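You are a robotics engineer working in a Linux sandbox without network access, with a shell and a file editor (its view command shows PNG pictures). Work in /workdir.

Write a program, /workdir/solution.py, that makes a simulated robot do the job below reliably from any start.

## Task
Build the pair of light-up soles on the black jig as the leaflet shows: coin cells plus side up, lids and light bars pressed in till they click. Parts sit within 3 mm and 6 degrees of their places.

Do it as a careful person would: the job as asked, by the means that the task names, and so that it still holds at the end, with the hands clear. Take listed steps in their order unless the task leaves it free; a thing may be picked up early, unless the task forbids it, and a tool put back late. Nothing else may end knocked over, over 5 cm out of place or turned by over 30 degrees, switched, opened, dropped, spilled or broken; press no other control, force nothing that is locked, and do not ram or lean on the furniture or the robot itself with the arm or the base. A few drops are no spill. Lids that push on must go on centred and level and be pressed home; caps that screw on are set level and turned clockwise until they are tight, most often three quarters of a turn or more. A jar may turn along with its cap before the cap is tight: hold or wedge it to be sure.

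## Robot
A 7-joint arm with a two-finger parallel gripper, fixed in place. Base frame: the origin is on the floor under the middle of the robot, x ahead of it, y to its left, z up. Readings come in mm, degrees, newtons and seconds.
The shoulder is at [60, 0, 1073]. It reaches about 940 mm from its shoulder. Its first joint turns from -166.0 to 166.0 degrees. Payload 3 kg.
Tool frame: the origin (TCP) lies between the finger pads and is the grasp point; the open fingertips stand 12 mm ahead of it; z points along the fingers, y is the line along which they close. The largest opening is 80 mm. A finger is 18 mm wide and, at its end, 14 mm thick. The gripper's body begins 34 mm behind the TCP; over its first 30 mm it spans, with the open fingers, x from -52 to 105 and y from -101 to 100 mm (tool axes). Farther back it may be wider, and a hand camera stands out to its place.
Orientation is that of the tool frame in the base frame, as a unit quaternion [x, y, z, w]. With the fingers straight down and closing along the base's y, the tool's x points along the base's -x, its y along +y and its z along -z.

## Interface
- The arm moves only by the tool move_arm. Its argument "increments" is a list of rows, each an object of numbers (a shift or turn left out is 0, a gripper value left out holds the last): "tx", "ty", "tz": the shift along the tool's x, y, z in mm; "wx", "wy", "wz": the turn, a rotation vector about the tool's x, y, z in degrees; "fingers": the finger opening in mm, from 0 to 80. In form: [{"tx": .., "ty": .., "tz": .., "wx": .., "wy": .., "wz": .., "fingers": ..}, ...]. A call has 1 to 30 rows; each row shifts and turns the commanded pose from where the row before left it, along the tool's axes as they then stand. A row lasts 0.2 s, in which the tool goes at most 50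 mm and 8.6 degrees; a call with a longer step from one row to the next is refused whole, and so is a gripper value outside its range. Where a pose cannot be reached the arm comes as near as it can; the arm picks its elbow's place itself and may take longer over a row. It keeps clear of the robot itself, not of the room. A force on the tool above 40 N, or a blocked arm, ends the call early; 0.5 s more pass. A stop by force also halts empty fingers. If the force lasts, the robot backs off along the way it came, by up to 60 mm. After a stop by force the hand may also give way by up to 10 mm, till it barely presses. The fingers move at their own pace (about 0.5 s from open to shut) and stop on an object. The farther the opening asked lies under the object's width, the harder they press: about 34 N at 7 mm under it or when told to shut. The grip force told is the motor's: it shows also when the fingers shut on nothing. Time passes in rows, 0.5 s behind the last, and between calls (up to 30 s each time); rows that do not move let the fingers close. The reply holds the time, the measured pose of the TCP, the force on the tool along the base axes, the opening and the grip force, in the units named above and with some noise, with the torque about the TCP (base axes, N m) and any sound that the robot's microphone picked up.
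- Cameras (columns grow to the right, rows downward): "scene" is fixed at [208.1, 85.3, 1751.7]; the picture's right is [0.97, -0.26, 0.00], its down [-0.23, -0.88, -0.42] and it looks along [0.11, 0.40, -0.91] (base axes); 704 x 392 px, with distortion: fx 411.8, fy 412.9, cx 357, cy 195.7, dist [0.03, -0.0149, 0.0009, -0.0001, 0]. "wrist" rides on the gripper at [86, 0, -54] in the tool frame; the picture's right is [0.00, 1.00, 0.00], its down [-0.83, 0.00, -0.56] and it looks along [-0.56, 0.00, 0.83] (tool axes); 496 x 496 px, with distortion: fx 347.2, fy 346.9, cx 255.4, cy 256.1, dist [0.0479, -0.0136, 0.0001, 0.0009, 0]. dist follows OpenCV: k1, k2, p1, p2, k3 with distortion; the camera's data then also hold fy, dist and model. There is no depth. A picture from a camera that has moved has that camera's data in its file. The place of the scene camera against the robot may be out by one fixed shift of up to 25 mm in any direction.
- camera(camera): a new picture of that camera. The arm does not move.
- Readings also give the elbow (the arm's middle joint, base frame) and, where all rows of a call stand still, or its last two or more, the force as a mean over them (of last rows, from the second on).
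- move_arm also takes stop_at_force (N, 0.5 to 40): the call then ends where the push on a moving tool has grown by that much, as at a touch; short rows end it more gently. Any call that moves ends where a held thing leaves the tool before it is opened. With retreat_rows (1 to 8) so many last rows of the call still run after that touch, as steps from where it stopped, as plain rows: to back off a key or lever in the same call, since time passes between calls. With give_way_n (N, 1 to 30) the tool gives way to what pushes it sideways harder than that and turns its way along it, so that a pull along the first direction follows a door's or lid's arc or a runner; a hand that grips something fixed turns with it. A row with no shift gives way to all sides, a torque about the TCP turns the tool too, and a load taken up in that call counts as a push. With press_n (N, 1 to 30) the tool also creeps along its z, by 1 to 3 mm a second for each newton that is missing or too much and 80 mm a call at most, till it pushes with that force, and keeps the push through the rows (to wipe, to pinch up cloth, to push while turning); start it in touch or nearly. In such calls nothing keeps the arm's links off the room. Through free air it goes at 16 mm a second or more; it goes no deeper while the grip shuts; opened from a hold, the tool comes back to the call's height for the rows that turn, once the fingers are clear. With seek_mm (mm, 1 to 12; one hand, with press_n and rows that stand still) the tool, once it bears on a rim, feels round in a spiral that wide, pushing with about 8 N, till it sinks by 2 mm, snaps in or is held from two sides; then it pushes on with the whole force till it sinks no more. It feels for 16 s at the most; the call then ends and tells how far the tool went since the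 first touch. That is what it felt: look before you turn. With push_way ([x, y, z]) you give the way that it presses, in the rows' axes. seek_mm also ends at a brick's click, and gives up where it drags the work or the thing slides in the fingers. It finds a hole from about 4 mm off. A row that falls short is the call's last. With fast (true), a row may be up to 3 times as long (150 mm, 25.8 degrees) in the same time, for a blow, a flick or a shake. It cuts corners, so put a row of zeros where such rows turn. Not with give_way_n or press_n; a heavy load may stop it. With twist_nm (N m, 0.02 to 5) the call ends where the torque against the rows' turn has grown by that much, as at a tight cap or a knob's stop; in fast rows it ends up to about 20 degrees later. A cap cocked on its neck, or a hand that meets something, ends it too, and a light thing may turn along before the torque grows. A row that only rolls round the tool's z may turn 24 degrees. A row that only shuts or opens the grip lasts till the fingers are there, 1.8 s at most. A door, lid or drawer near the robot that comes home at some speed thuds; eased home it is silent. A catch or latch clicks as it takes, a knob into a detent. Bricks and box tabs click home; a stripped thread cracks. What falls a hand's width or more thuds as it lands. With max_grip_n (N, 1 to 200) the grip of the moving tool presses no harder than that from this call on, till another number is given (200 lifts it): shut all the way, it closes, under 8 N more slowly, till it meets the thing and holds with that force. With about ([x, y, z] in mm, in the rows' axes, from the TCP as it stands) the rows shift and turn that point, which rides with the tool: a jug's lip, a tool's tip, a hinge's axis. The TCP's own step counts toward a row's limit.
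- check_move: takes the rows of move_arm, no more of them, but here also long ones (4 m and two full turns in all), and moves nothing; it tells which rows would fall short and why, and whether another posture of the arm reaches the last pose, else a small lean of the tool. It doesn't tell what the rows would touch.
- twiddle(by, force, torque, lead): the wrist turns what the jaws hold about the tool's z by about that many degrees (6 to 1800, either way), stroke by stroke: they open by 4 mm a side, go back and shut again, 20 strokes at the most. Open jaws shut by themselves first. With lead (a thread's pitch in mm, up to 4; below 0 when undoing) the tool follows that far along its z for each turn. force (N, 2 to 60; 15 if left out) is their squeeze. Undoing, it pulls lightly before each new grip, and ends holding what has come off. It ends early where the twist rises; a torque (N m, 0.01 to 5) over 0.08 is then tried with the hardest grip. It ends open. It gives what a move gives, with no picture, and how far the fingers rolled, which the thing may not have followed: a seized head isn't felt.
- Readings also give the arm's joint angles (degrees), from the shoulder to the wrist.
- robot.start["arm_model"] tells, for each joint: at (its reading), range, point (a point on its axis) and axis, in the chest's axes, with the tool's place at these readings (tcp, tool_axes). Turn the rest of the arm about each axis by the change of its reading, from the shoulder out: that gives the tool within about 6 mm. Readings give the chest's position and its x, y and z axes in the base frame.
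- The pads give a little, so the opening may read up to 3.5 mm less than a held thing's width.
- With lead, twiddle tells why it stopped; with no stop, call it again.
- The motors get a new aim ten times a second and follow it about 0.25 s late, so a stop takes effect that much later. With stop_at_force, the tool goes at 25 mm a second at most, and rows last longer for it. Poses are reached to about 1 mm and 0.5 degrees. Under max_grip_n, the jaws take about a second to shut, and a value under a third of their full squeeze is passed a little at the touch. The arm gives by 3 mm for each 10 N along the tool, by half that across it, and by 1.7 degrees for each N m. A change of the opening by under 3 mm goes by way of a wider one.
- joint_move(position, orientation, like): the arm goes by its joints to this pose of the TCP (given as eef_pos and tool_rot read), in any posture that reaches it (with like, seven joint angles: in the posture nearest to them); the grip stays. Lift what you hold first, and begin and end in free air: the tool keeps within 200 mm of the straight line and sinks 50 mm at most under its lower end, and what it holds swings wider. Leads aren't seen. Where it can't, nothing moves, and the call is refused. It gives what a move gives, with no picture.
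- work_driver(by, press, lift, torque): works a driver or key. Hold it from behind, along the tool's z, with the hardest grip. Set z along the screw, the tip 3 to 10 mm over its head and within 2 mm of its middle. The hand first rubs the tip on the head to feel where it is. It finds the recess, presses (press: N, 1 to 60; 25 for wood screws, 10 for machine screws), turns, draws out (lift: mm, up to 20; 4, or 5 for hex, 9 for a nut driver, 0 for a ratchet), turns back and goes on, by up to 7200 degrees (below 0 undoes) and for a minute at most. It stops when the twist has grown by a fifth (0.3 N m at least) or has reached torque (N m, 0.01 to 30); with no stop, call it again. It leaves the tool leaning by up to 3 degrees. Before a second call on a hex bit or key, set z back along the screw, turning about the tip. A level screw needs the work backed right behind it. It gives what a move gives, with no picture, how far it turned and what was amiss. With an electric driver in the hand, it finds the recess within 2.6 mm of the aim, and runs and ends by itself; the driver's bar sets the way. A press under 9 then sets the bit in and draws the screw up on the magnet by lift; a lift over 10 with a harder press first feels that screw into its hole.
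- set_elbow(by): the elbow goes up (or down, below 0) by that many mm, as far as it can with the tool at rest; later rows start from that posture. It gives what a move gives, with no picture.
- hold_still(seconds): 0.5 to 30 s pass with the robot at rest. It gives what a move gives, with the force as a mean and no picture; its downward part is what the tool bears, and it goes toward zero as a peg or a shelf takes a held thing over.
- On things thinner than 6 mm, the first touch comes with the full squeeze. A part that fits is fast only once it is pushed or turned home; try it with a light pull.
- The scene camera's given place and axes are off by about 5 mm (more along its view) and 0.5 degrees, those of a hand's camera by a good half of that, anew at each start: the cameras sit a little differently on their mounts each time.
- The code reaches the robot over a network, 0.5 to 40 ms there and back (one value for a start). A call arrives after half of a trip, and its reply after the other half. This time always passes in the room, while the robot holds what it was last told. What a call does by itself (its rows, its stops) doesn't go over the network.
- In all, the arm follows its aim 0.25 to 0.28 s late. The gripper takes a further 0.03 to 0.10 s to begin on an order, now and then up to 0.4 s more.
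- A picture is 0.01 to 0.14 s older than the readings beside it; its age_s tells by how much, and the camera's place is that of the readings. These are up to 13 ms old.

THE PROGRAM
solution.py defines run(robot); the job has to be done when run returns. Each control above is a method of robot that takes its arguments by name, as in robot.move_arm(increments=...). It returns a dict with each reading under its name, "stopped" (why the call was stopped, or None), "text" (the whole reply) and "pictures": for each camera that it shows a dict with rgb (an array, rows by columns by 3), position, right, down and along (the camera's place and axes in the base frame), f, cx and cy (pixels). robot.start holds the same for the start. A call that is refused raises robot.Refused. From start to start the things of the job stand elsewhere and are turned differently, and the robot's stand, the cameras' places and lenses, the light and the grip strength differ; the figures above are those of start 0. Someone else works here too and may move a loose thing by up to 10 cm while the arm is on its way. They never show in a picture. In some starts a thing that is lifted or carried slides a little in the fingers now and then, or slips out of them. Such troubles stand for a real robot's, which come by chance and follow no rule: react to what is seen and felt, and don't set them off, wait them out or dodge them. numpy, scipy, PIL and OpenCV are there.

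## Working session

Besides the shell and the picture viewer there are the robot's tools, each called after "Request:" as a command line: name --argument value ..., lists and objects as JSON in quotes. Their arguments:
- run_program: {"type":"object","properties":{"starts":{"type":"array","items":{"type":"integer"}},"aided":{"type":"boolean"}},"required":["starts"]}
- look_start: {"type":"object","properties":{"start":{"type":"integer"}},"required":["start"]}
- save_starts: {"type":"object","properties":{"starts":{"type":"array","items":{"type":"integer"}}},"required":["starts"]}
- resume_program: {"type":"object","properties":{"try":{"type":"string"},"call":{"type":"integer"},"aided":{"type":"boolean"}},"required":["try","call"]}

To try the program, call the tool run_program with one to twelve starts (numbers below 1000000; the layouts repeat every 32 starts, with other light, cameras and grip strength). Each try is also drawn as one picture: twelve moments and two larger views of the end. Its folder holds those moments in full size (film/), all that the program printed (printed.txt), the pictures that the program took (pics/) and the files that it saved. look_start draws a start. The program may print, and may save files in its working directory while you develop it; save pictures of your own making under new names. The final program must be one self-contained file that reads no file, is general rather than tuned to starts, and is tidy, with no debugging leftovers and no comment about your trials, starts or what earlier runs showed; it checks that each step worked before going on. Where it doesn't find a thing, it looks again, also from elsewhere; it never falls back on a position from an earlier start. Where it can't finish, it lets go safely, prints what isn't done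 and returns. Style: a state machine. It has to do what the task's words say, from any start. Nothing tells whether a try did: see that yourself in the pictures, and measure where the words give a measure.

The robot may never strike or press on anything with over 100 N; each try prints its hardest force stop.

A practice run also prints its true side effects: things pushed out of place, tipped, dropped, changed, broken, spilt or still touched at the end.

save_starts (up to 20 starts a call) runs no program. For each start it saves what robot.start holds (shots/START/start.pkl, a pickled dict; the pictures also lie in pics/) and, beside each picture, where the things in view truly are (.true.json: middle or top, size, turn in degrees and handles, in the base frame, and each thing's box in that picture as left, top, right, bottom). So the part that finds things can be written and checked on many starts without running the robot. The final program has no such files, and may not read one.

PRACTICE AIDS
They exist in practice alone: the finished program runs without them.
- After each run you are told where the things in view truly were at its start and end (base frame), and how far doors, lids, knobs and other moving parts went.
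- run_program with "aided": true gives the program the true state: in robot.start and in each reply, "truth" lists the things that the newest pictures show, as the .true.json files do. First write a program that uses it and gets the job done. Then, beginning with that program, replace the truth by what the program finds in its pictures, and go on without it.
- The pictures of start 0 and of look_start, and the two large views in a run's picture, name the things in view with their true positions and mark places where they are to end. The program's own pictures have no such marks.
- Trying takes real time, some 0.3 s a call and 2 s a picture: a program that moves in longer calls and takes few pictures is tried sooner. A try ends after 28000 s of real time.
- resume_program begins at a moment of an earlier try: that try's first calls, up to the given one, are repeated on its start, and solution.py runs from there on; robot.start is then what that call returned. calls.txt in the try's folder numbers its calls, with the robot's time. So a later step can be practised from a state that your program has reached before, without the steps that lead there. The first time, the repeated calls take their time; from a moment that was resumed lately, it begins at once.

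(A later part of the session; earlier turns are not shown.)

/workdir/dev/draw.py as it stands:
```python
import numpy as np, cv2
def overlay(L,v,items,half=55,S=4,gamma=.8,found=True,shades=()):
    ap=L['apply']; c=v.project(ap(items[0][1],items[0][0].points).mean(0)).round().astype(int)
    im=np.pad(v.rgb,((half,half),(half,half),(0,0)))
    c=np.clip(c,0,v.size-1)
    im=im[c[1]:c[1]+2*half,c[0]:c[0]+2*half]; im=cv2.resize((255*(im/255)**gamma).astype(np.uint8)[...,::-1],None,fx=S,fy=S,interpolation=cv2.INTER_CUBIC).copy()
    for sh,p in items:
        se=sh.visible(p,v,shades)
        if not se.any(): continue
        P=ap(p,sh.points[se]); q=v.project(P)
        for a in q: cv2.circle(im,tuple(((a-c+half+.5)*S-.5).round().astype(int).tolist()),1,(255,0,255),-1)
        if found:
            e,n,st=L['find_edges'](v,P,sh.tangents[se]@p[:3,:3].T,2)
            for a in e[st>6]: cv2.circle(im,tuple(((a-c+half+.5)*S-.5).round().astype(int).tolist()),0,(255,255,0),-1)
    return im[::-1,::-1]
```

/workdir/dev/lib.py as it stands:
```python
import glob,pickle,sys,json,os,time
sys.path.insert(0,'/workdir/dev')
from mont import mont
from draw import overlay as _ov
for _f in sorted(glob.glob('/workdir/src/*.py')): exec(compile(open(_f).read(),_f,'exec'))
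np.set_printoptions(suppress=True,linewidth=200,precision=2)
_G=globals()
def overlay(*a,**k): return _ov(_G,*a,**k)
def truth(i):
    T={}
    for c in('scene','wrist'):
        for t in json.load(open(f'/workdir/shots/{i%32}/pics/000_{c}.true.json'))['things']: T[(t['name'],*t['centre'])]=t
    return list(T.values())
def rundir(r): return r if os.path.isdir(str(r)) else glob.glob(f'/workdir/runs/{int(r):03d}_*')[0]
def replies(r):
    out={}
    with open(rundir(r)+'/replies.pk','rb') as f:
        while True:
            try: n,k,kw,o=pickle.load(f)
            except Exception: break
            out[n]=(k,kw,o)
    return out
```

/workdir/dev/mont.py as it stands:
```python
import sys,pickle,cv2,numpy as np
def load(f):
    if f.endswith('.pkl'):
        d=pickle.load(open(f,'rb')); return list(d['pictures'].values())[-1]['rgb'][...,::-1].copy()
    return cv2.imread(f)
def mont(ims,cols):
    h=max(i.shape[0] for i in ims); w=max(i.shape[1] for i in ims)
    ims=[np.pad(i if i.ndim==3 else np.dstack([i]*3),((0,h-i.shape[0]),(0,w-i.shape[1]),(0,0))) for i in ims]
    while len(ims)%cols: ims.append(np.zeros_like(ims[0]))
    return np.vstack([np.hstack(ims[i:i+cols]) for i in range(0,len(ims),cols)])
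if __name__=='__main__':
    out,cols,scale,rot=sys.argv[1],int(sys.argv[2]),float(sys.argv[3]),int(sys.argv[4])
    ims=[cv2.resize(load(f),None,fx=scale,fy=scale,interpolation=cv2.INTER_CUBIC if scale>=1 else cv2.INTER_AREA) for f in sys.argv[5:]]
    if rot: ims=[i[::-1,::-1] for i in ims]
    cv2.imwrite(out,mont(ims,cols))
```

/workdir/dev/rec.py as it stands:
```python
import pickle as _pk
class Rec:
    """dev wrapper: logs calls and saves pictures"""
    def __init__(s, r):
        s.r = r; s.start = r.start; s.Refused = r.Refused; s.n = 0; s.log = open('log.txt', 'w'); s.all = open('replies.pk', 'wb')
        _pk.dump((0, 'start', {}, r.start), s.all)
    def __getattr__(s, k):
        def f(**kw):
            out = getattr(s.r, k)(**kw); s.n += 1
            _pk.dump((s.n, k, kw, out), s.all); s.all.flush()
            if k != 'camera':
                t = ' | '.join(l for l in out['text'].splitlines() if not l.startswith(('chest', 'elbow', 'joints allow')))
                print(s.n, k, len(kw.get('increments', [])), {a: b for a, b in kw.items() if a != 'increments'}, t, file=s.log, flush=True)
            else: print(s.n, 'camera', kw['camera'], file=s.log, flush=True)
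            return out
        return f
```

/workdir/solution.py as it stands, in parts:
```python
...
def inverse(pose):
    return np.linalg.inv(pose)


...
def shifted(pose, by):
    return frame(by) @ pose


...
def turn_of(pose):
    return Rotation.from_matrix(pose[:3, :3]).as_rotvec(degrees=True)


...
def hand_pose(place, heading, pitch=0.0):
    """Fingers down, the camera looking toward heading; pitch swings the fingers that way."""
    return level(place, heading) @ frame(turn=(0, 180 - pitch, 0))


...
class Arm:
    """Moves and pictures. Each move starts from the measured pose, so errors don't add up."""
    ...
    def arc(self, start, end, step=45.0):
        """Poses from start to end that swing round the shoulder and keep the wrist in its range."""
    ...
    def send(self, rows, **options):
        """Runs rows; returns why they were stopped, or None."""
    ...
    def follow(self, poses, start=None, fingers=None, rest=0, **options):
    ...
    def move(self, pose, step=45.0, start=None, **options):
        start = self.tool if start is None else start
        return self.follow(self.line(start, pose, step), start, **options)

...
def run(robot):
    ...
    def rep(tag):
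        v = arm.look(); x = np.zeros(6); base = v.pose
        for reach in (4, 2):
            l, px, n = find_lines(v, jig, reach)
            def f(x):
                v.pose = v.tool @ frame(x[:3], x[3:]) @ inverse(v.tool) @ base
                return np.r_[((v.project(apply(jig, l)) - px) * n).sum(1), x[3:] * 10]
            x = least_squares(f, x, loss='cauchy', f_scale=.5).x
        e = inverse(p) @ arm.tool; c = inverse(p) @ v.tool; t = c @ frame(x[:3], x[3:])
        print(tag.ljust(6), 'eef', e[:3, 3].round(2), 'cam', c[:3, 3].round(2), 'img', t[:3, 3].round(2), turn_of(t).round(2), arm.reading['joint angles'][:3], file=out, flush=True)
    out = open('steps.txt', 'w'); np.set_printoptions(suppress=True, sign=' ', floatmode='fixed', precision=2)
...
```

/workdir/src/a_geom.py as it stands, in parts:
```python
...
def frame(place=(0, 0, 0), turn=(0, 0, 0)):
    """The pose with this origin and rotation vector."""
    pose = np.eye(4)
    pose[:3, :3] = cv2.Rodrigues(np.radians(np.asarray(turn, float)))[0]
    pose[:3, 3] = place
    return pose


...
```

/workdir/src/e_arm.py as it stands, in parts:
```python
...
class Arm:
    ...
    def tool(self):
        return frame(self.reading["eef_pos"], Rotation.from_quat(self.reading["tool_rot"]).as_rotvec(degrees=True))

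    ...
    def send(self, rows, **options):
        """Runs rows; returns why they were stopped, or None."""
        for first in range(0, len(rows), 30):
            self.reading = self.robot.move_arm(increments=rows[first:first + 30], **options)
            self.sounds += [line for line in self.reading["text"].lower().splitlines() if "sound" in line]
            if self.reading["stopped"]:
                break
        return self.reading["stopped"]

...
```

Request:
run_program --starts '[12]'

```text
start 12: the program ran to its end; ended at 54 s after 74 calls; force stops 0; side effects: none; picture: runs/007_start12/film.png
truly, at the start (base frame, mm): left trainer sole middle [444.0, 416.0, 751.0], turned -42.0 degrees; coin cell middle [335.0, 502.0, 759.0], turned -72.0 degrees; forefoot pad middle [508.0, 659.0, 746.0], turned -56.0 degrees; right trainer sole middle [728.0, 208.0, 751.0], turned -45.0 degrees; battery case middle [482.0, 83.0, 748.0], turned -6.0 degrees; coin cell middle [781.0, 115.0, 759.0], turned -62.0 degrees; forefoot pad middle [612.0, -64.0, 746.0], turned -135.0 degrees; battery lid middle [364.0, 302.0, 744.0], turned 126.0 degrees; light bar middle [859.0, 253.0, 746.0], turned -91.0 degrees; light bar middle [606.0, 106.0, 746.0], turned 111.0 degrees; battery lid middle [577.0, 39.0, 744.0], turned -73.0 degrees; parts board middle [781.0, 115.0, 748.0], turned -62.0 degrees
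truly, at the end (base frame, mm): left trainer sole middle [444.0, 416.0, 751.0], turned -42.0 degrees; coin cell middle [335.0, 502.0, 759.0], turned -72.0 degrees; forefoot pad middle [508.0, 659.0, 746.0], turned -56.0 degrees; right trainer sole middle [728.0, 208.0, 751.0], turned -45.0 degrees; battery case middle [482.0, 83.0, 748.0], turned -6.0 degrees; coin cell middle [781.0, 115.0, 759.0], turned -62.0 degrees; forefoot pad middle [612.0, -64.0, 746.0], turned -135.0 degrees; light bar middle [859.0, 253.0, 746.0], turned -91.0 degrees; light bar middle [606.0, 106.0, 746.0], turned 111.0 degrees; battery lid middle [577.0, 39.0, 744.0], turned -73.0 degrees; parts board middle [781.0, 115.0, 748.0], turned -62.0 degrees; light-up sole leaflet middle [734.0, 519.0, 873.0], turned -39.0 degrees; parts board middle [335.0, 502.0, 748.0], turned -72.0 degrees; medium heel part middle [311.0, 587.0, 770.0], turned -42.0 degrees; large top block middle [219.0, 496.0, 759.0], turned -43.0 degrees
jig [555.57 279.84 750.26] -45.07 err [2.72 0.06 0.93] [ 0.09  0.05 -0.54] mis 0.073 mount [ 86.33  -0.   -54.14] [ 0.21 -0.89  0.25]
```

```bash
cd /workdir; cat runs/007*/steps.txt
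```

```text
move   eef [-0.12  3.35 -1.24] cam [-0.21  3.53 -0.65] img [-0.09  3.30 -0.94] [-0.05 -0.28 -0.08] [3.2, 31.1, 25.3]
still  eef [ 0.24  3.33 -0.74] cam [ 0.14  3.54 -0.47] img [ 0.36  3.29 -0.60] [-0.08 -0.30 -0.08] [3.2, 31.1, 25.3]
still  eef [ 0.24  3.33 -0.84] cam [ 0.14  3.54 -0.46] img [ 0.29  3.29 -0.60] [-0.08 -0.28 -0.09] [3.2, 31.1, 25.3]
still  eef [ 0.24  3.33 -0.74] cam [ 0.14  3.54 -0.46] img [ 0.36  3.32 -0.59] [-0.08 -0.30 -0.09] [3.2, 31.1, 25.3]
fix    eef [-0.68 -1.42  0.46] cam [-0.62 -1.32  0.53] img [-0.46 -1.45  0.39] [-0.10 -0.31 -0.08] [3.0, 31.5, 25.1]
fix    eef [-0.15 -0.43 -0.74] cam [ 0.11 -0.64 -0.60] img [ 0.13 -0.63 -0.72] [ 0.32  0.03 -0.11] [3.4, 31.2, 24.9]
tx0.2  eef [ 0.87 -0.09 -0.34] cam [ 0.82 -0.04 -0.59] img [ 1.03 -0.06 -0.67] [ 0.30  0.03 -0.09] [3.4, 31.1, 24.9]
tx0.2  eef [ 2.03 -0.23 -0.54] cam [ 1.53 -0.11 -0.52] img [ 1.79 -0.30 -0.73] [ 0.31  0.01 -0.08] [3.3, 31.0, 24.9]
tx0.2  eef [ 2.05 -1.01 -0.34] cam [ 2.06 -0.88 -0.40] img [ 2.18 -0.89 -0.54] [ 0.31  0.03 -0.08] [3.2, 31.0, 24.9]
tx0.2  eef [ 2.04 -0.87 -0.44] cam [ 1.98 -0.81 -0.51] img [ 2.02 -0.80 -0.50] [ 0.31  0.01 -0.01] [3.2, 31.0, 24.9]
tx-0.2 eef [ 2.04 -0.87 -0.34] cam [ 1.99 -0.82 -0.50] img [ 1.96 -0.81 -0.47] [ 0.31  0.03 -0.01] [3.2, 31.0, 24.9]
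tx-0.2 eef [ 1.06 -0.49 -0.44] cam [ 1.40 -0.47 -0.45] img [ 1.11 -0.54 -0.57] [ 0.29  0.05 -0.12] [3.3, 31.1, 24.9]
tx-0.2 eef [ 1.40 -0.88 -0.54] cam [ 1.61 -0.69 -0.60] img [ 1.51 -0.87 -0.73] [ 0.31  0.03 -0.08] [3.3, 31.1, 24.9]
tx-0.2 eef [ 0.59 -1.26 -0.84] cam [ 0.41 -1.35 -0.71] img [ 0.69 -1.42 -0.64] [ 0.32 -0.03 -0.03] [3.3, 31.2, 24.8]
ty0.2  eef [ 1.44 -0.66 -0.74] cam [ 1.46 -0.72 -0.62] img [ 1.58 -0.77 -0.70] [ 0.31  0.01 -0.08] [3.3, 31.1, 24.9]
ty0.2  eef [ 0.62  0.24 -0.74] cam [ 0.53  0.07 -0.79] img [ 0.90  0.08 -0.76] [ 0.31  0.03 -0.09] [3.4, 31.1, 24.9]
ty0.2  eef [ 0.70  0.18 -0.74] cam [ 0.61  0.00 -0.69] img [ 0.92  0.03 -0.69] [ 0.30  0.03 -0.07] [3.4, 31.1, 24.9]
ty0.2  eef [ 0.79 -0.03  0.16] cam [ 1.04  0.04  0.33] img [ 1.22  0.07  0.32] [ 0.30 -0.08 -0.08] [3.5, 31.2, 24.8]
ty-0.2 eef [ 0.79 -0.03  0.16] cam [ 1.12 -0.03  0.22] img [ 0.98  0.01  0.22] [ 0.31  0.04 -0.09] [3.5, 31.2, 24.8]
ty-0.2 eef [ 1.06  0.15 -0.64] cam [ 0.86  0.17 -0.72] img [ 0.98  0.01 -0.78] [ 0.30  0.03 -0.08] [3.4, 31.1, 24.9]
ty-0.2 eef [ 1.06  0.15 -0.54] cam [ 0.78  0.23 -0.61] img [ 0.93  0.04 -0.74] [ 0.31  0.04 -0.09] [3.4, 31.1, 24.9]
ty-0.2 eef [ 1.63  0.72 -0.54] cam [ 1.49  0.82 -0.72] img [ 1.78  0.63 -0.74] [ 0.30  0.01 -0.09] [3.4, 31.0, 24.9]
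tz5    eef [ 1.58 -0.64  5.26] cam [ 1.38 -0.46  5.41] img [ 1.73 -0.50  5.19] [ 0.30  0.06 -0.09] [3.7, 31.8, 24.3]
tz5    eef [ 1.60 -0.78 10.46] cam [ 1.36 -0.98 10.49] img [ 1.72 -1.02 10.42] [ 0.30  0.04 -0.09] [4.0, 32.5, 23.9]
tz5    eef [ 1.29 -1.18 14.96] cam [ 1.09 -1.14 14.89] img [ 1.34 -1.22 14.86] [ 0.30  0.05 -0.11] [4.3, 33.1, 23.5]
tz-5   eef [ 0.85 -0.45 10.36] cam [ 0.86 -0.35 10.60] img [ 0.99 -0.40 10.49] [ 0.30  0.04 -0.10] [4.1, 32.5, 23.9]
tz-5   eef [ 1.01 -0.07  4.56] cam [ 0.74 -0.08  4.49] img [ 1.10 -0.32  4.36] [ 0.04  0.37 -0.12] [3.6, 31.9, 24.5]
tz5    eef [ 1.34 -0.46  9.86] cam [ 1.35 -0.73 10.06] img [ 1.53 -0.57  9.82] [ 0.05  0.35 -0.11] [4.0, 32.5, 24.1]
```

```bash
cd /workdir; cat > dev/x2.py <<'EOF'
def run(robot):
    robot = Rec(robot); arm = Arm(robot)
    p = hand_pose((555, 280, 830), 45)
    def rep(tag):
        e = inverse(p) @ arm.tool
        print(tag.ljust(9), e[:3, 3].round(1), turn_of(e).round(1), arm.reading['t'], file=out, flush=True, end=' | ')
        rep.n += 1
        if rep.n % 2 == 0: print(file=out)
    rep.n = 0
    out = open('steps.txt', 'w'); np.set_printoptions(suppress=True, sign=' ', floatmode='fixed', precision=1)
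    arm.follow(arm.arc(arm.tool, shifted(p, (0, 0, 40)))); arm.move(p, rest=3); rep('move'); arm.move(p, rest=3); rep('move')
    for i in range(10): arm.send([{'tx': 0.001}]); rep('tiny')
    for i in range(10): arm.send([{'tx': 0.03}]); rep('.03')
    for i in range(10): arm.send([{'tx': 0.2}] + [{'tz': 0.}] * 5); rep('.2 rest')
    for i in range(10): arm.send([{'tx': -0.2}], stop_at_force=10); rep('-.2 saf')
    for i in range(10): arm.send([{'tx': 0.02}] * 10); rep('10x.02')
    for i in range(10): arm.send([{'tx': -1.}]); rep('-1')
EOF
cat src/*.py dev/rec.py dev/x_survey.py dev/x2.py > solution.py
```

```text
(no output)
```

Request:
run_program --starts '[12]'

```text
start 12: the program ran to its end; ended at 77 s after 63 calls; force stops 0; side effects: none; picture: runs/008_start12/film.png
truly, at the start (base frame, mm): left trainer sole middle [444.0, 416.0, 751.0], turned -42.0 degrees; coin cell middle [335.0, 502.0, 759.0], turned -72.0 degrees; forefoot pad middle [508.0, 659.0, 746.0], turned -56.0 degrees; right trainer sole middle [728.0, 208.0, 751.0], turned -45.0 degrees; battery case middle [482.0, 83.0, 748.0], turned -6.0 degrees; coin cell middle [781.0, 115.0, 759.0], turned -62.0 degrees; forefoot pad middle [612.0, -64.0, 746.0], turned -135.0 degrees; battery lid middle [364.0, 302.0, 744.0], turned 126.0 degrees; light bar middle [859.0, 253.0, 746.0], turned -91.0 degrees; light bar middle [606.0, 106.0, 746.0], turned 111.0 degrees; battery lid middle [577.0, 39.0, 744.0], turned -73.0 degrees; parts board middle [781.0, 115.0, 748.0], turned -62.0 degrees
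truly, at the end (base frame, mm): left trainer sole middle [444.0, 416.0, 751.0], turned -42.0 degrees; battery case middle [264.0, 276.0, 748.0], turned -178.0 degrees; forefoot pad middle [508.0, 659.0, 746.0], turned -56.0 degrees; right trainer sole middle [728.0, 208.0, 751.0], turned -45.0 degrees; battery case middle [482.0, 83.0, 748.0], turned -6.0 degrees; coin cell middle [781.0, 115.0, 759.0], turned -62.0 degrees; forefoot pad middle [612.0, -64.0, 746.0], turned -135.0 degrees; battery lid middle [364.0, 302.0, 744.0], turned 126.0 degrees; light bar middle [859.0, 253.0, 746.0], turned -91.0 degrees; light bar middle [606.0, 106.0, 746.0], turned 111.0 degrees; battery lid middle [577.0, 39.0, 744.0], turned -73.0 degrees; light-up sole leaflet middle [734.0, 519.0, 873.0], turned -39.0 degrees; parts board middle [781.0, 115.0, 748.0], turned -62.0 degrees; medium heel part middle [311.0, 587.0, 770.0], turned -42.0 degrees
```

```bash
cd /workdir; cat runs/008*/steps.txt
```

```text
move      [ 2.6  0.5  3.0] [ 0.0 -0.1  0.1] 3.3 | move      [-1.6 -0.4 -1.3] [ 0.0 -0.1  0.1] 4.6 | 
tiny      [-1.6 -0.4 -1.3] [ 0.0 -0.1  0.1] 5.4 | tiny      [-1.6 -0.4 -1.3] [ 0.0 -0.1  0.1] 6.1 | 
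tiny      [-1.6 -0.4 -1.3] [ 0.0 -0.1  0.1] 6.9 | tiny      [-1.6 -0.4 -1.3] [ 0.0 -0.1  0.1] 7.6 | 
tiny      [-1.6 -0.4 -1.3] [ 0.0 -0.1  0.1] 8.4 | tiny      [-1.6 -0.4 -1.3] [ 0.0 -0.1  0.1] 9.1 | 
tiny      [-1.6 -0.4 -1.3] [ 0.0 -0.1  0.1] 9.9 | tiny      [-1.6 -0.4 -1.3] [ 0.0 -0.1  0.1] 10.6 | 
tiny      [-1.6 -0.4 -1.3] [ 0.0 -0.1  0.1] 11.4 | tiny      [-1.6 -0.4 -1.3] [ 0.0 -0.1  0.1] 12.1 | 
.03       [-1.6 -0.4 -1.3] [ 0.0 -0.1  0.1] 12.9 | .03       [-1.6 -0.4 -1.3] [ 0.0 -0.1  0.1] 13.6 | 
.03       [-1.6 -0.4 -1.3] [ 0.0 -0.1  0.1] 14.4 | .03       [-1.6 -0.4 -1.3] [ 0.0 -0.1  0.1] 15.1 | 
.03       [-1.6 -0.4 -1.3] [ 0.0 -0.1  0.1] 15.9 | .03       [-1.6 -0.4 -1.3] [ 0.0 -0.1  0.1] 16.6 | 
.03       [-1.6 -0.4 -1.3] [ 0.0 -0.1  0.1] 17.4 | .03       [-1.6 -0.4 -1.3] [ 0.0 -0.1  0.1] 18.1 | 
.03       [-1.6 -0.4 -1.3] [ 0.0 -0.1  0.1] 18.9 | .03       [-1.6 -0.4 -1.3] [ 0.0 -0.1  0.1] 19.6 | 
.2 rest   [-2.3 -0.8 -1.2] [ 0.0 -0.1  0.1] 21.3 | .2 rest   [-3.1 -0.3 -2.3] [ 0.0 -0.1  0.1] 23.1 | 
.2 rest   [-3.1 -0.3 -3.4] [ 0.0 -0.1  0.1] 24.8 | .2 rest   [-3.2 -0.2 -3.4] [ 0.0 -0.1  0.1] 26.6 | 
.2 rest   [-3.1 -0.3 -3.4] [ 0.0 -0.1  0.1] 28.3 | .2 rest   [-3.1 -0.3 -3.4] [ 0.0 -0.1  0.1] 30.1 | 
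.2 rest   [-3.3  0.6 -3.3] [ 0.0 -0.1  0.1] 31.8 | .2 rest   [-3.3  0.6 -3.3] [ 0.0 -0.1  0.1] 33.6 | 
.2 rest   [-2.8  1.2 -3.4] [ 0.0 -0.1  0.1] 35.3 | .2 rest   [-2.8  1.2 -3.4] [ 0.0 -0.1  0.1] 37.1 | 
-.2 saf   [-3.1 -0.4 -3.3] [ 0.0 -0.1  0.1] 37.8 | -.2 saf   [-3.1 -0.3 -3.3] [ 0.0 -0.1  0.1] 38.6 | 
-.2 saf   [-3.6  0.8 -3.4] [ 0.0 -0.1  0.1] 39.3 | -.2 saf   [-3.6  0.6 -3.3] [ 0.0 -0.1  0.1] 40.0 | 
-.2 saf   [-4.3  0.1 -3.2] [-0.0  0.0  0.1] 40.8 | -.2 saf   [-4.5  0.1 -3.3] [ 0.0 -0.1  0.1] 41.5 | 
-.2 saf   [-4.4 -0.0 -3.3] [ 0.0 -0.1  0.1] 42.3 | -.2 saf   [-4.9 -0.1 -3.7] [ 0.0 -0.1  0.1] 43.0 | 
-.2 saf   [-4.9  0.0 -3.7] [ 0.0 -0.1  0.1] 43.8 | -.2 saf   [-4.9  0.0 -3.7] [ 0.0 -0.1  0.1] 44.5 | 
10x.02    [-4.9  0.0 -3.7] [ 0.0 -0.1  0.1] 47.1 | 10x.02    [-4.9  0.0 -3.7] [ 0.0 -0.1  0.1] 49.6 | 
10x.02    [-4.9  0.0 -3.7] [ 0.0 -0.1  0.1] 52.2 | 10x.02    [-4.9  0.0 -3.7] [ 0.0 -0.1  0.1] 54.7 | 
10x.02    [-4.9  0.0 -3.7] [ 0.0 -0.1  0.1] 57.3 | 10x.02    [-4.9  0.0 -3.7] [ 0.0 -0.1  0.1] 59.8 | 
10x.02    [-4.9  0.0 -3.7] [ 0.0 -0.1  0.1] 62.4 | 10x.02    [-4.9  0.0 -3.7] [ 0.0 -0.1  0.1] 64.9 | 
10x.02    [-4.9  0.0 -3.7] [ 0.0 -0.1  0.1] 67.5 | 10x.02    [-4.9  0.0 -3.7] [ 0.0 -0.1  0.1] 70.0 | 
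-1        [-6.7  0.5 -3.9] [-0.0  0.0  0.1] 70.8 | -1        [-7.8 -0.0 -3.6] [-0.0  0.0  0.1] 71.5 | 
-1        [-8.5 -0.6 -3.6] [-0.0  0.0  0.1] 72.2 | -1        [-9.9 -0.3 -3.5] [-0.0  0.0  0.1] 73.0 | 
-1        [-10.7  -0.8  -2.4] [-0.0  0.0  0.1] 73.7 | -1        [-11.1   0.1  -3.7] [ 0.0 -0.1  0.1] 74.5 | 
-1        [-12.0  -0.3  -3.4] [-0.0  0.0  0.1] 75.2 | -1        [-12.8  -1.1  -3.4] [-0.0  0.0  0.1] 76.0 | 
-1        [-13.3   0.1  -3.8] [ 0.0 -0.1  0.1] 76.7 | -1        [-15.6  -0.3  -3.3] [-0.0  0.0  0.1] 77.5 | 
```

```bash
cd /workdir; python3 - <<'EOF'
import sys; sys.path.insert(0,'dev')
from lib import *
R=replies(8); 
def tool(o): return frame(o['eef_pos'],Rotation.from_quat(o['tool_rot']).as_rotvec(degrees=True))
cmd=tool(R[0][2])
for n,(k,kw,o) in R.items():
    if k!='move_arm': continue
    for r in kw['increments']: cmd=cmd@frame([r.get(a,0) for a in('tx','ty','tz')],[r.get(a,0) for a in('wx','wy','wz')])
    if n in (1,2,22) or 22<n<44 or n>51: print(n,(inverse(cmd)@tool(o))[:3,3].round(1),o['joint angles'],o['elbow'])
print(R[1][2]['text'])
EOF
```

```text
1 [2.8 0.1 0.5] [18.6, 20.7, 10.7, 124.0, -6.4, 35.8, -11.3] [232.7, 75.9, 1340.3]
2 [5.4 0.6 3.5] [19.4, 26.0, 9.6, 123.6, -8.1, 30.9, -9.9] [254.8, 85.1, 1320.2]
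22 [3.6 0.2 2.2] [19.4, 26.0, 9.7, 122.7, -8.0, 31.8, -10.0] [255.1, 85.1, 1320.0]
23 [3.6 0.2 2.2] [19.4, 26.0, 9.7, 122.7, -8.0, 31.8, -10.0] [255.1, 85.1, 1320.0]
24 [ 2.6 -0.1  2.3] [19.4, 26.1, 9.7, 122.5, -8.0, 31.9, -10.0] [256.0, 83.5, 1321.7]
25 [1.6 0.4 1.2] [19.5, 26.0, 9.7, 122.5, -8.0, 32.0, -9.9] [255.3, 82.7, 1319.8]
26 [1.4 0.4 0.1] [19.5, 25.9, 9.8, 122.5, -7.9, 32.1, -9.9] [254.2, 84.0, 1324.2]
27 [1.2 0.4 0.1] [19.5, 25.9, 9.8, 122.5, -7.9, 32.1, -9.9] [254.2, 84.0, 1324.2]
28 [1.  0.4 0.1] [19.5, 25.9, 9.8, 122.5, -7.9, 32.1, -9.9] [254.2, 84.0, 1324.2]
29 [0.8 0.4 0.1] [19.5, 25.9, 9.8, 122.5, -7.9, 32.1, -9.9] [254.2, 84.0, 1324.2]
30 [0.4 1.3 0.2] [19.5, 25.9, 9.8, 122.4, -7.9, 32.2, -9.8] [254.2, 84.0, 1324.2]
31 [0.2 1.3 0.2] [19.5, 25.9, 9.8, 122.4, -7.9, 32.2, -9.8] [254.2, 84.0, 1324.2]
32 [0.6 1.8 0.1] [19.5, 25.8, 9.8, 122.6, -7.9, 32.1, -9.8] [254.2, 84.0, 1324.2]
33 [0.4 1.8 0.1] [19.5, 25.8, 9.8, 122.6, -7.9, 32.1, -9.8] [254.2, 84.0, 1324.2]
34 [0.2 0.2 0.2] [19.4, 25.9, 9.8, 122.5, -7.9, 32.2, -9.9] [255.1, 84.5, 1320.3]
35 [0.4 0.4 0.2] [19.5, 25.9, 9.8, 122.5, -7.9, 32.1, -9.9] [250.9, 84.9, 1324.7]
36 [0.1 1.4 0.1] [19.6, 25.9, 9.8, 122.4, -7.9, 32.2, -9.8] [250.9, 84.9, 1324.7]
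37 [0.3 1.3 0.2] [19.5, 25.9, 9.8, 122.4, -7.9, 32.2, -9.8] [253.4, 81.4, 1323.9]
38 [-0.2  0.7  0.3] [19.5, 26.1, 9.8, 122.2, -7.9, 32.3, -9.9] [257.3, 85.4, 1321.4]
39 [-0.1  0.7  0.2] [19.5, 26.1, 9.8, 122.2, -7.9, 32.3, -9.9] [257.3, 85.4, 1321.4]
40 [0.2 0.6 0.2] [19.5, 26.1, 9.8, 122.2, -7.9, 32.3, -9.9] [257.3, 85.4, 1321.4]
41 [-0.1  0.6 -0.2] [19.5, 26.1, 9.8, 122.1, -7.9, 32.4, -9.9] [257.3, 85.4, 1321.4]
42 [-0.   0.6 -0.2] [19.5, 26.1, 9.8, 122.1, -7.9, 32.4, -9.9] [257.3, 85.4, 1321.4]
43 [ 0.2  0.6 -0.2] [19.5, 26.1, 9.8, 122.1, -7.9, 32.4, -9.9] [257.3, 85.4, 1321.4]
52 [-1.6  0.6 -0.2] [19.5, 26.1, 9.8, 122.1, -7.9, 32.4, -9.9] [257.3, 85.4, 1321.4]
53 [-1.8  0.6 -0.2] [19.5, 26.1, 9.8, 122.1, -7.9, 32.4, -9.9] [257.3, 85.4, 1321.4]
54 [-2.6  1.1 -0.4] [19.6, 26.3, 9.8, 121.7, -7.9, 32.6, -9.8] [256.6, 85.1, 1321.4]
55 [-2.6  0.7 -0.1] [19.6, 26.4, 9.8, 121.5, -8.0, 32.6, -9.8] [256.6, 85.1, 1321.4]
56 [-2.3  0.1 -0.1] [19.6, 26.5, 9.8, 121.3, -8.0, 32.7, -9.8] [256.2, 84.4, 1321.0]
57 [-2.8  0.4 -0. ] [19.7, 26.7, 9.8, 121.0, -8.0, 32.8, -9.7] [257.5, 86.1, 1322.5]
58 [-2.5 -0.1  1.1] [19.7, 26.9, 9.7, 120.8, -8.0, 32.8, -9.8] [256.4, 85.0, 1319.3]
59 [-2.   0.7 -0.2] [19.8, 26.8, 9.8, 120.8, -8.0, 32.9, -9.7] [256.4, 85.0, 1319.3]
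60 [-1.9  0.4  0.1] [19.8, 27.0, 9.8, 120.6, -8.0, 33.0, -9.7] [256.4, 85.0, 1319.3]
61 [-1.7 -0.4  0.1] [19.8, 27.1, 9.7, 120.4, -8.0, 33.1, -9.7] [257.4, 84.3, 1316.3]
62 [-1.2  0.8 -0.3] [19.9, 27.1, 9.8, 120.3, -8.0, 33.1, -9.6] [257.5, 88.5, 1315.5]
63 [-2.4  0.4  0.2] [19.9, 27.4, 9.7, 119.8, -8.1, 33.4, -9.6] [257.6, 86.0, 1316.0]
t: 1.9
eef_pos: [552.9, 278.1, 869.5]
tool_rot: [-0.384, 0.924, 0.0, 0.0]
contact_force: [0.7, -0.6, 0.0]
moment: [0.02, 0.04, 0.01]
opening: 80.0
finger_force: 0.0
joint angles: [18.6, 20.7, 10.7, 124.0, -6.4, 35.8, -11.3]
elbow: [232.7, 75.9, 1340.3]
joints allow a turn about the tool's z of: [170.0, -230.0]
chest position: [0.0, -0.0, 1072.9]
chest axes: [[1.0, 0.0, 0.0], [0.0, 1.0, 0.0001], [0.0, -0.0001, 1.0]]
```

```bash
cd /workdir; cat > dev/x2.py <<'EOF'
def run(robot):
    robot = Rec(robot); arm = Arm(robot)
    p = hand_pose((555, 280, 870), 45)
    out = open('steps.txt', 'w'); np.set_printoptions(suppress=True, sign=' ', floatmode='fixed', precision=1)
    arm.follow(arm.arc(arm.tool, p), rest=2)
    for tag, prof, kw in [('40', [40], {}), ('2x20', [20] * 2, {}), ('4x10', [10] * 4, {}), ('8x5', [5] * 8, {}), ('tail', [20, 10, 5, 2.5, 1.5, .6, .4], {}), ('tail2', [39, .25, .25, .25, .25], {}), ('saf', [40], dict(stop_at_force=10)), ('10x1', [1] * 10, {}), ('1x10', [10], {}), ('1x3', [3], {}), ('give', [1] * 10, dict(give_way_n=3))]:
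        print(tag.ljust(6), end='', file=out)
        for i in range(6):
            s = 1 - 2 * (i % 2)
            arm.send([{'tz': s * float(d)} for d in prof] + [{'tz': 0.}], **kw)
            e = inverse(p @ frame((0, 0, sum(prof) * (s > 0)))) @ arm.tool
            print(e[:3, 3], end=' ', file=out)
        print(turn_of(e), file=out, flush=True)
EOF
cat src/*.py dev/rec.py dev/x_survey.py dev/x2.py > solution.py
```

```text
(no output)
```

Request:
run_program --starts '[12,18]'

```text
start 12: the program ran to its end; ended at 120 s after 67 calls; force stops 0; side effects: none; picture: runs/009_start12/film.png
truly, at the start (base frame, mm): left trainer sole middle [444.0, 416.0, 751.0], turned -42.0 degrees; coin cell middle [335.0, 502.0, 759.0], turned -72.0 degrees; forefoot pad middle [508.0, 659.0, 746.0], turned -56.0 degrees; right trainer sole middle [728.0, 208.0, 751.0], turned -45.0 degrees; battery case middle [482.0, 83.0, 748.0], turned -6.0 degrees; coin cell middle [781.0, 115.0, 759.0], turned -62.0 degrees; forefoot pad middle [612.0, -64.0, 746.0], turned -135.0 degrees; battery lid middle [364.0, 302.0, 744.0], turned 126.0 degrees; light bar middle [859.0, 253.0, 746.0], turned -91.0 degrees; light bar middle [606.0, 106.0, 746.0], turned 111.0 degrees; battery lid middle [577.0, 39.0, 744.0], turned -73.0 degrees; parts board middle [781.0, 115.0, 748.0], turned -62.0 degrees
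truly, at the end (base frame, mm): left trainer sole middle [444.0, 416.0, 751.0], turned -42.0 degrees; battery case middle [264.0, 276.0, 748.0], turned -178.0 degrees; forefoot pad middle [508.0, 659.0, 746.0], turned -56.0 degrees; right trainer sole middle [728.0, 208.0, 751.0], turned -45.0 degrees; battery case middle [482.0, 83.0, 748.0], turned -6.0 degrees; coin cell middle [781.0, 115.0, 759.0], turned -62.0 degrees; forefoot pad middle [612.0, -64.0, 746.0], turned -135.0 degrees; light bar middle [309.0, 367.0, 746.0], turned 149.0 degrees; battery lid middle [364.0, 302.0, 744.0], turned 126.0 degrees; light bar middle [859.0, 253.0, 746.0], turned -91.0 degrees; light bar middle [606.0, 106.0, 746.0], turned 111.0 degrees; battery lid middle [577.0, 39.0, 744.0], turned -73.0 degrees; light-up sole leaflet middle [734.0, 519.0, 873.0], turned -39.0 degrees; parts board middle [781.0, 115.0, 748.0], turned -62.0 degrees; medium heel part middle [311.0, 587.0, 770.0], turned -42.0 degrees

start 18: the program ran to its end; ended at 119 s after 67 calls; force stops 0; side effects: none; picture: runs/009_start18/film.png
truly, at the start (base frame, mm): left trainer sole middle [457.0, 510.0, 751.0], turned -44.0 degrees; battery case middle [436.0, 171.0, 748.0], turned -117.0 degrees; coin cell middle [415.0, 612.0, 759.0], turned -81.0 degrees; forefoot pad middle [473.0, 212.0, 746.0], turned -135.0 degrees; right trainer sole middle [705.0, 244.0, 751.0], turned 121.0 degrees; battery case middle [345.0, 275.0, 748.0], turned -86.0 degrees; coin cell middle [835.0, 237.0, 759.0], turned -34.0 degrees; forefoot pad middle [572.0, 171.0, 746.0], turned 114.0 degrees; light bar middle [403.0, 256.0, 746.0], turned -20.0 degrees; light bar middle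 [365.0, 705.0, 746.0], turned 162.0 degrees; battery lid middle [318.0, 429.0, 744.0], turned 139.0 degrees; light bar middle [682.0, 54.0, 746.0], turned -61.0 degrees; light bar middle [497.0, 137.0, 746.0], turned -115.0 degrees; battery lid middle [615.0, -7.0, 744.0], turned 103.0 degrees; large top block middle [219.0, 566.0, 759.0], turned -43.0 degrees; small top block middle [149.0, 497.0, 757.0], turned -42.0 degrees
truly, at the end (base frame, mm): left trainer sole middle [457.0, 510.0, 751.0], turned -44.0 degrees; battery case middle [436.0, 171.0, 748.0], turned -117.0 degrees; coin cell middle [415.0, 612.0, 759.0], turned -81.0 degrees; forefoot pad middle [473.0, 212.0, 746.0], turned -135.0 degrees; right trainer sole middle [705.0, 244.0, 751.0], turned 121.0 degrees; coin cell middle [835.0, 237.0, 759.0], turned -34.0 degrees; forefoot pad middle [572.0, 171.0, 746.0], turned 114.0 degrees; light bar middle [365.0, 705.0, 746.0], turned 162.0 degrees; battery lid middle [318.0, 429.0, 744.0], turned 139.0 degrees; light bar middle [682.0, 54.0, 746.0], turned -61.0 degrees; light bar middle [497.0, 137.0, 746.0], turned -115.0 degrees; battery lid middle [615.0, -7.0, 744.0], turned 103.0 degrees; parts board middle [835.0, 237.0, 748.0], turned -34.0 degrees; light-up sole leaflet middle [783.0, 537.0, 873.0], turned -44.0 degrees; parts board middle [415.0, 612.0, 748.0], turned -81.0 degrees
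```

```bash
cd /workdir; cat runs/009*/steps.txt
```

```text
40    [ 5.0  0.4  3.7] [ 3.8  0.0  2.4] [ 2.4 -0.7 -0.3] [ 1.2  0.8 -2.1] [ 0.6  0.7 -0.2] [ 0.1  2.1  0.5] [-0.0  0.0 -0.0]
2x20  [ 1.6 -1.0 -0.2] [ 2.4  0.3  0.8] [ 1.7 -2.3  0.5] [ 1.9 -1.2  0.5] [ 0.2 -1.6  0.1] [ 0.3  0.8 -0.5] [-0.0  0.0  0.1]
4x10  [ 0.4 -1.3  0.0] [ 0.0 -2.0 -0.2] [-1.0 -0.8  0.6] [ 0.3 -0.1  0.3] [-0.6  0.1  1.1] [ 0.1 -0.1  0.2] [-0.0  0.0 -0.0]
8x5   [-0.9  1.2  0.2] [-0.2  0.8 -0.5] [ 0.3 -0.3  0.7] [-0.7  0.3 -0.7] [-0.3  0.1  0.2] [-0.3 -0.4  0.1] [-0.0  0.0 -0.0]
tail  [-0.6  0.8  0.0] [-0.4  0.4  0.2] [-0.3 -0.1  0.1] [-0.2 -0.1  1.0] [ 1.2  1.1 -0.1] [ 0.9 -0.4 -0.1] [-0.0  0.0 -0.0]
tail2 [ 1.8  0.8 -0.7] [ 1.3  1.1 -0.5] [ 0.0 -0.4  0.2] [-0.2 -0.5  0.5] [ 0.3  0.6  0.4] [ 0.6  1.3  0.4] [-0.0  0.0 -0.0]
saf   [-1.0 -0.4  1.1] [-1.6  0.6 -1.6] [-2.4  1.8 -2.4] [-1.9  0.8  0.3] [ 0.3  0.6  0.3] [ 0.1  0.7  0.7] [-0.0  0.0 -0.0]
10x1  [-0.4  0.1 -0.1] [-0.4 -0.1  0.7] [ 0.4  0.7  0.1] [ 1.1 -0.1  0.8] [ 0.4 -0.1 -0.5] [ 0.2  0.1  0.8] [-0.0  0.0 -0.0]
1x10  [-0.7 -0.6  0.6] [-0.1 -0.2  0.8] [-0.1 -0.1 -0.9] [ 0.9 -0.9  0.1] [ 0.4 -0.4 -0.8] [ 0.1 -0.1 -1.3] [-0.0  0.0  0.1]
1x3   [ 0.1 -0.1 -0.8] [ 0.3 -0.1  0.2] [-0.8 -0.2  0.2] [ 0.2 -0.1  0.2] [ 0.6  0.1  0.0] [ 0.4 -0.0  0.1] [-0.0  0.0 -0.0]
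give  [-0.1 -0.2 -0.2] [ 0.3 -0.1  0.0] [ 0.1 -0.3  0.0] [ 0.6 -0.4  0.6] [ 0.0 -0.4  0.4] [ 0.0 -0.1  0.3] [-0.0  0.0 -0.0]
40    [-0.6 -0.6 -0.9] [ 0.0  0.6 -0.9] [-0.2  0.4 -0.8] [-0.2 -0.1 -0.5] [ 0.4 -0.8  0.1] [ 0.7 -0.3  0.6] [-0.2  0.2  0.1]
2x20  [ 0.2 -0.2  0.6] [ 0.4  1.1 -0.5] [ 0.4  0.4 -0.7] [ 0.1 -0.3  0.3] [ 0.1 -0.1 -0.7] [ 0.2 -0.1 -0.3] [-0.2  0.2  0.1]
4x10  [-0.1 -0.1 -0.5] [-0.1 -0.2  0.1] [ 0.3 -0.3 -0.4] [ 0.1 -0.2 -0.8] [ 0.2  0.2  0.1] [ 0.6  0.3 -0.6] [-0.2  0.2  0.1]
8x5   [ 0.1  0.4 -0.9] [ 0.1  0.3 -1.1] [-0.1 -0.0 -0.7] [ 0.3  0.1 -0.3] [ 0.0 -0.0 -0.6] [-0.1  0.1 -0.8] [-0.2  0.2  0.1]
tail  [-0.1  0.4  0.3] [ 0.0  0.3 -0.6] [-0.4 -0.2 -0.2] [-0.2  0.1 -1.2] [-0.1 -0.0 -1.2] [-0.1 -0.6 -0.1] [-0.2  0.2  0.1]
tail2 [ 0.0 -0.3 -0.8] [-0.4 -0.5 -0.6] [ 0.4  0.4 -1.1] [ 0.3  0.4 -0.1] [ 0.4 -0.6 -1.2] [ 0.2 -0.9 -1.2] [-0.2  0.2  0.1]
saf   [ 0.8 -0.4 -0.2] [ 0.8 -0.8  0.1] [ 0.8  0.1 -0.8] [ 1.1  0.1  0.4] [ 0.7 -0.6 -0.2] [ 1.0  0.1 -0.1] [-0.2  0.2  0.1]
10x1  [-0.1  0.1 -0.7] [ 0.1 -0.0 -1.0] [ 0.1 -0.9 -0.9] [ 0.0 -0.0 -0.3] [-0.2 -0.1 -0.9] [-0.3  0.1 -0.7] [-0.2  0.2  0.1]
1x10  [-0.2  0.2 -0.9] [-0.2  0.2  0.0] [-0.4 -0.1 -0.5] [-0.1  0.1 -0.2] [ 0.0  0.1 -0.1] [ 0.1  0.5 -0.5] [-0.2  0.2  0.1]
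1x3   [ 0.1  0.2 -0.5] [-0.1  0.1 -0.6] [ 0.1  0.1 -0.1] [ 0.1  0.1 -0.5] [ 0.0 -0.0 -0.6] [ 0.2  0.2  0.0] [-0.2  0.2  0.1]
give  [-0.2  0.2 -0.6] [ 0.1 -0.0 -0.6] [ 0.0 -0.0 -0.8] [ 0.0  0.1 -0.8] [-0.4  0.1 -0.5] [-0.3  0.1 -0.4] [-0.2  0.2  0.1]
```

```bash
cd /workdir
cat > dev/x2.py <<'EOF'
def run(robot):
    robot = Rec(robot); arm = Arm(robot)
    p = hand_pose((555, 280, 850), 45)
    out = open('steps.txt', 'w'); np.set_printoptions(suppress=True, sign=' ', floatmode='fixed', precision=1)
    arm.follow(arm.arc(arm.tool, shifted(p,(0,0,40)))); arm.send([{'tz':40.},{'tz':0.}])
    def rep(): print((inverse(p) @ arm.tool)[:3, 3], end=' ', file=out, flush=True)
    rep()
    for tag, rows, kw in [('tx.3', [{'tx': .3}], dict(give_way_n=20)), ('tx-.3', [{'tx': -.3}], dict(give_way_n=20)), ('ty.3', [{'ty': .3}], dict(give_way_n=20)), ('ty-.3', [{'ty': -.3}], dict(give_way_n=20)), ('tz3', [{'tz': 3.}], dict(give_way_n=20)), ('tz-3 saf', [{'tz': -3.}], dict(give_way_n=20, stop_at_force=3)), ('tz-20', [{'tz': -20.}], dict(give_way_n=20)), ('tz20', [{'tz': 20.}], dict(give_way_n=2)), ('plain', [{'tz': -1.}], {}), ('tz1', [{'tz': 1.}], dict(give_way_n=2)), ('still', [{'fingers': 30.}], {})]:
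        print('\n' + tag.ljust(8), end='', file=out)
        for i in range(6):
            try: arm.send(rows, **kw); rep()
            except robot.Refused as e: print(e, file=out); break
        print(turn_of(inverse(p) @ arm.tool), arm.reading['t'], end='', file=out)
    print('\nservo', file=out)
    for j in range(5):
        arm.send([{'tz': -20.}, {'tz': 20.}]); rep()
        for i in range(5): arm.move(p, give_way_n=20); rep()
        print(file=out)
EOF
cat src/*.py dev/rec.py dev/x_survey.py dev/x2.py > solution.py
```

```text
(no output)
```

Request:
run_program --starts '[12]'

```text
start 12: the program ran to its end; ended at 76 s after 98 calls; force stops 0; side effects: none; picture: runs/010_start12/film.png
truly, at the start (base frame, mm): left trainer sole middle [444.0, 416.0, 751.0], turned -42.0 degrees; coin cell middle [335.0, 502.0, 759.0], turned -72.0 degrees; forefoot pad middle [508.0, 659.0, 746.0], turned -56.0 degrees; right trainer sole middle [728.0, 208.0, 751.0], turned -45.0 degrees; battery case middle [482.0, 83.0, 748.0], turned -6.0 degrees; coin cell middle [781.0, 115.0, 759.0], turned -62.0 degrees; forefoot pad middle [612.0, -64.0, 746.0], turned -135.0 degrees; battery lid middle [364.0, 302.0, 744.0], turned 126.0 degrees; light bar middle [859.0, 253.0, 746.0], turned -91.0 degrees; light bar middle [606.0, 106.0, 746.0], turned 111.0 degrees; battery lid middle [577.0, 39.0, 744.0], turned -73.0 degrees; parts board middle [781.0, 115.0, 748.0], turned -62.0 degrees
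truly, at the end (base frame, mm): left trainer sole middle [444.0, 416.0, 751.0], turned -42.0 degrees; battery case middle [264.0, 276.0, 748.0], turned -178.0 degrees; forefoot pad middle [508.0, 659.0, 746.0], turned -56.0 degrees; right trainer sole middle [728.0, 208.0, 751.0], turned -45.0 degrees; battery case middle [482.0, 83.0, 748.0], turned -6.0 degrees; coin cell middle [781.0, 115.0, 759.0], turned -62.0 degrees; forefoot pad middle [612.0, -64.0, 746.0], turned -135.0 degrees; light bar middle [309.0, 367.0, 746.0], turned 149.0 degrees; battery lid middle [364.0, 302.0, 744.0], turned 126.0 degrees; light bar middle [859.0, 253.0, 746.0], turned -91.0 degrees; light bar middle [606.0, 106.0, 746.0], turned 111.0 degrees; battery lid middle [577.0, 39.0, 744.0], turned -73.0 degrees; light-up sole leaflet middle [734.0, 519.0, 873.0], turned -39.0 degrees; parts board middle [781.0, 115.0, 748.0], turned -62.0 degrees; medium heel part middle [311.0, 587.0, 770.0], turned -42.0 degrees
```

```bash
cd /workdir; cat runs/010*/steps.txt; sed -n '5p;36p' runs/010*/log.txt
```

```text
[ 5.1  0.4  3.4] 
tx.3    [ 5.2  0.5  3.5] [ 5.2  0.5  3.5] [ 5.8  0.8  3.2] [ 5.9  0.8  3.3] [ 5.9  0.8  3.3] [ 7.3  0.5  3.1] [ 0.0 -0.1 -0.1] 7.6
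tx-.3   [ 7.2  0.6  3.2] [ 5.8  0.7  3.4] [ 5.8  0.8  3.5] [ 5.8  0.8  3.4] [ 5.4  0.2  3.3] [ 5.4  0.2  3.2] [-0.0  0.0 -0.1] 12.1
ty.3    [ 5.4  0.2  3.2] [ 4.4  1.1  3.3] [ 4.4  1.0  3.4] [ 5.4  1.6  3.4] [ 5.4  1.5  3.5] [ 5.0  2.5  3.3] [-0.0  0.0 -0.1] 16.6
ty-.3   [ 5.0  2.5  3.3] [ 5.5  1.6  3.5] [ 5.5  1.6  3.4] [ 4.7  1.3  3.4] [ 4.5  1.3  3.3] [ 5.1  0.1  3.4] [-0.0  0.0 -0.1] 21.0
tz3     [ 5.2  0.4  6.4] [ 4.9  0.1  9.5] [ 4.6 -0.1 11.9] [ 4.9 -0.0 15.1] [  4.9   0.3  18.0] [ 4.9 -0.1 21.6] [-0.0  0.0 -0.1] 25.5
tz-3 saf[ 5.1 -0.0 18.3] [ 5.1 -0.0 15.3] [ 4.8 -0.1 12.0] [ 4.9 -0.0  9.1] [ 4.5  0.8  6.2] [ 4.6  0.6  3.1] [-0.0  0.0 -0.1] 30.0
tz-20   [  4.6   0.5 -16.3] [  4.9   0.3 -36.3] [  5.4   0.1 -55.9] [  5.2   0.1 -76.6] [  5.4   0.1 -96.8] [   4.9    0.4 -117.1] [ 0.0 -0.1 -0.2] 34.5
tz20    [  4.7   0.4 -96.8] [  5.4   0.8 -77.2] [  5.2   0.6 -56.9] [  4.5   0.6 -37.4] [  4.8   0.6 -16.8] [ 4.9  0.7  3.4] [-0.0  0.0 -0.0] 39.0
plain   [ 5.2  0.8  2.5] [ 5.1  0.7  0.2] [ 5.0  0.6 -0.7] [ 5.0  0.6 -0.5] [ 4.9  0.6 -1.6] [ 5.0  0.9 -2.7] [-0.0  0.0 -0.0] 43.4
tz1     [ 4.9  0.6 -1.4] [ 5.2  0.8 -0.6] [ 5.1  0.8  0.6] [ 5.1  1.0  1.5] [ 5.1  0.7  2.7] [ 5.0  0.8  2.7] [-0.0  0.0 -0.0] 47.9
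still   [ 5.1  0.6  3.7] [ 5.1  0.6  3.7] [ 5.1  0.6  3.7] [ 5.1  0.6  3.7] [ 5.1  0.6  3.7] [ 5.1  0.6  3.7] [-0.0  0.0 -0.0] 52.6
servo
[ 4.0 -0.8  2.3] [-0.1  0.6  0.7] [ 0.6 -0.4 -0.5] [-1.2  0.1  0.7] [ 0.6 -0.4 -0.3] [-0.1  0.6 -0.3] 
[-0.9 -1.1  1.0] [ 0.7 -0.3  0.3] [ 0.1  0.4  0.3] [ 0.1  0.4  0.3] [-0.8  0.1 -0.8] [ 1.0 -0.4  0.4] 
[ 0.0  0.7  0.1] [ 1.1  0.2  0.2] [-1.2  0.4 -0.2] [ 0.5  0.4  0.1] [-0.1 -1.3  0.1] [ 0.5  0.1  0.0] 
[-0.4  1.2 -2.1] [ 0.4  0.5  0.5] [ 0.4  0.5  0.5] [-0.5 -1.2 -0.7] [ 0.5  0.1  0.4] [ 0.0  0.8  0.1] 
[-0.9 -0.1 -0.1] [-0.6 -0.0  0.2] [-0.1  0.1  0.6] [ 1.1  0.7 -0.5] [ 0.1 -1.0  0.7] [-0.4  0.0 -0.7] 
5 move_arm 1 {'give_way_n': 20} t: 5.3 | eef_pos: [550.3, 276.5, 846.8] | tool_rot: [-0.384, 0.924, 0.0, 0.001] | contact_force: [0.4, -0.3, 0.1] | moment: [0.01, 0.0, -0.01] | opening: 80.0 | finger_force: 0.1 | joint angles: [19.1, 23.1, 10.1, 124.6, -7.3, 32.8, -10.7]
36 move_arm 1 {'give_way_n': 20, 'stop_at_force': 3} t: 28.5 | eef_pos: [551.5, 276.5, 840.9] | tool_rot: [-0.384, 0.924, 0.0, 0.0] | contact_force: [0.1, -0.1, 1.3] | moment: [-0.01, 0.02, 0.01] | opening: 80.0 | finger_force: 0.0 | joint angles: [19.1, 24.0, 9.9, 124.3, -7.6, 32.3, -10.5]
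```

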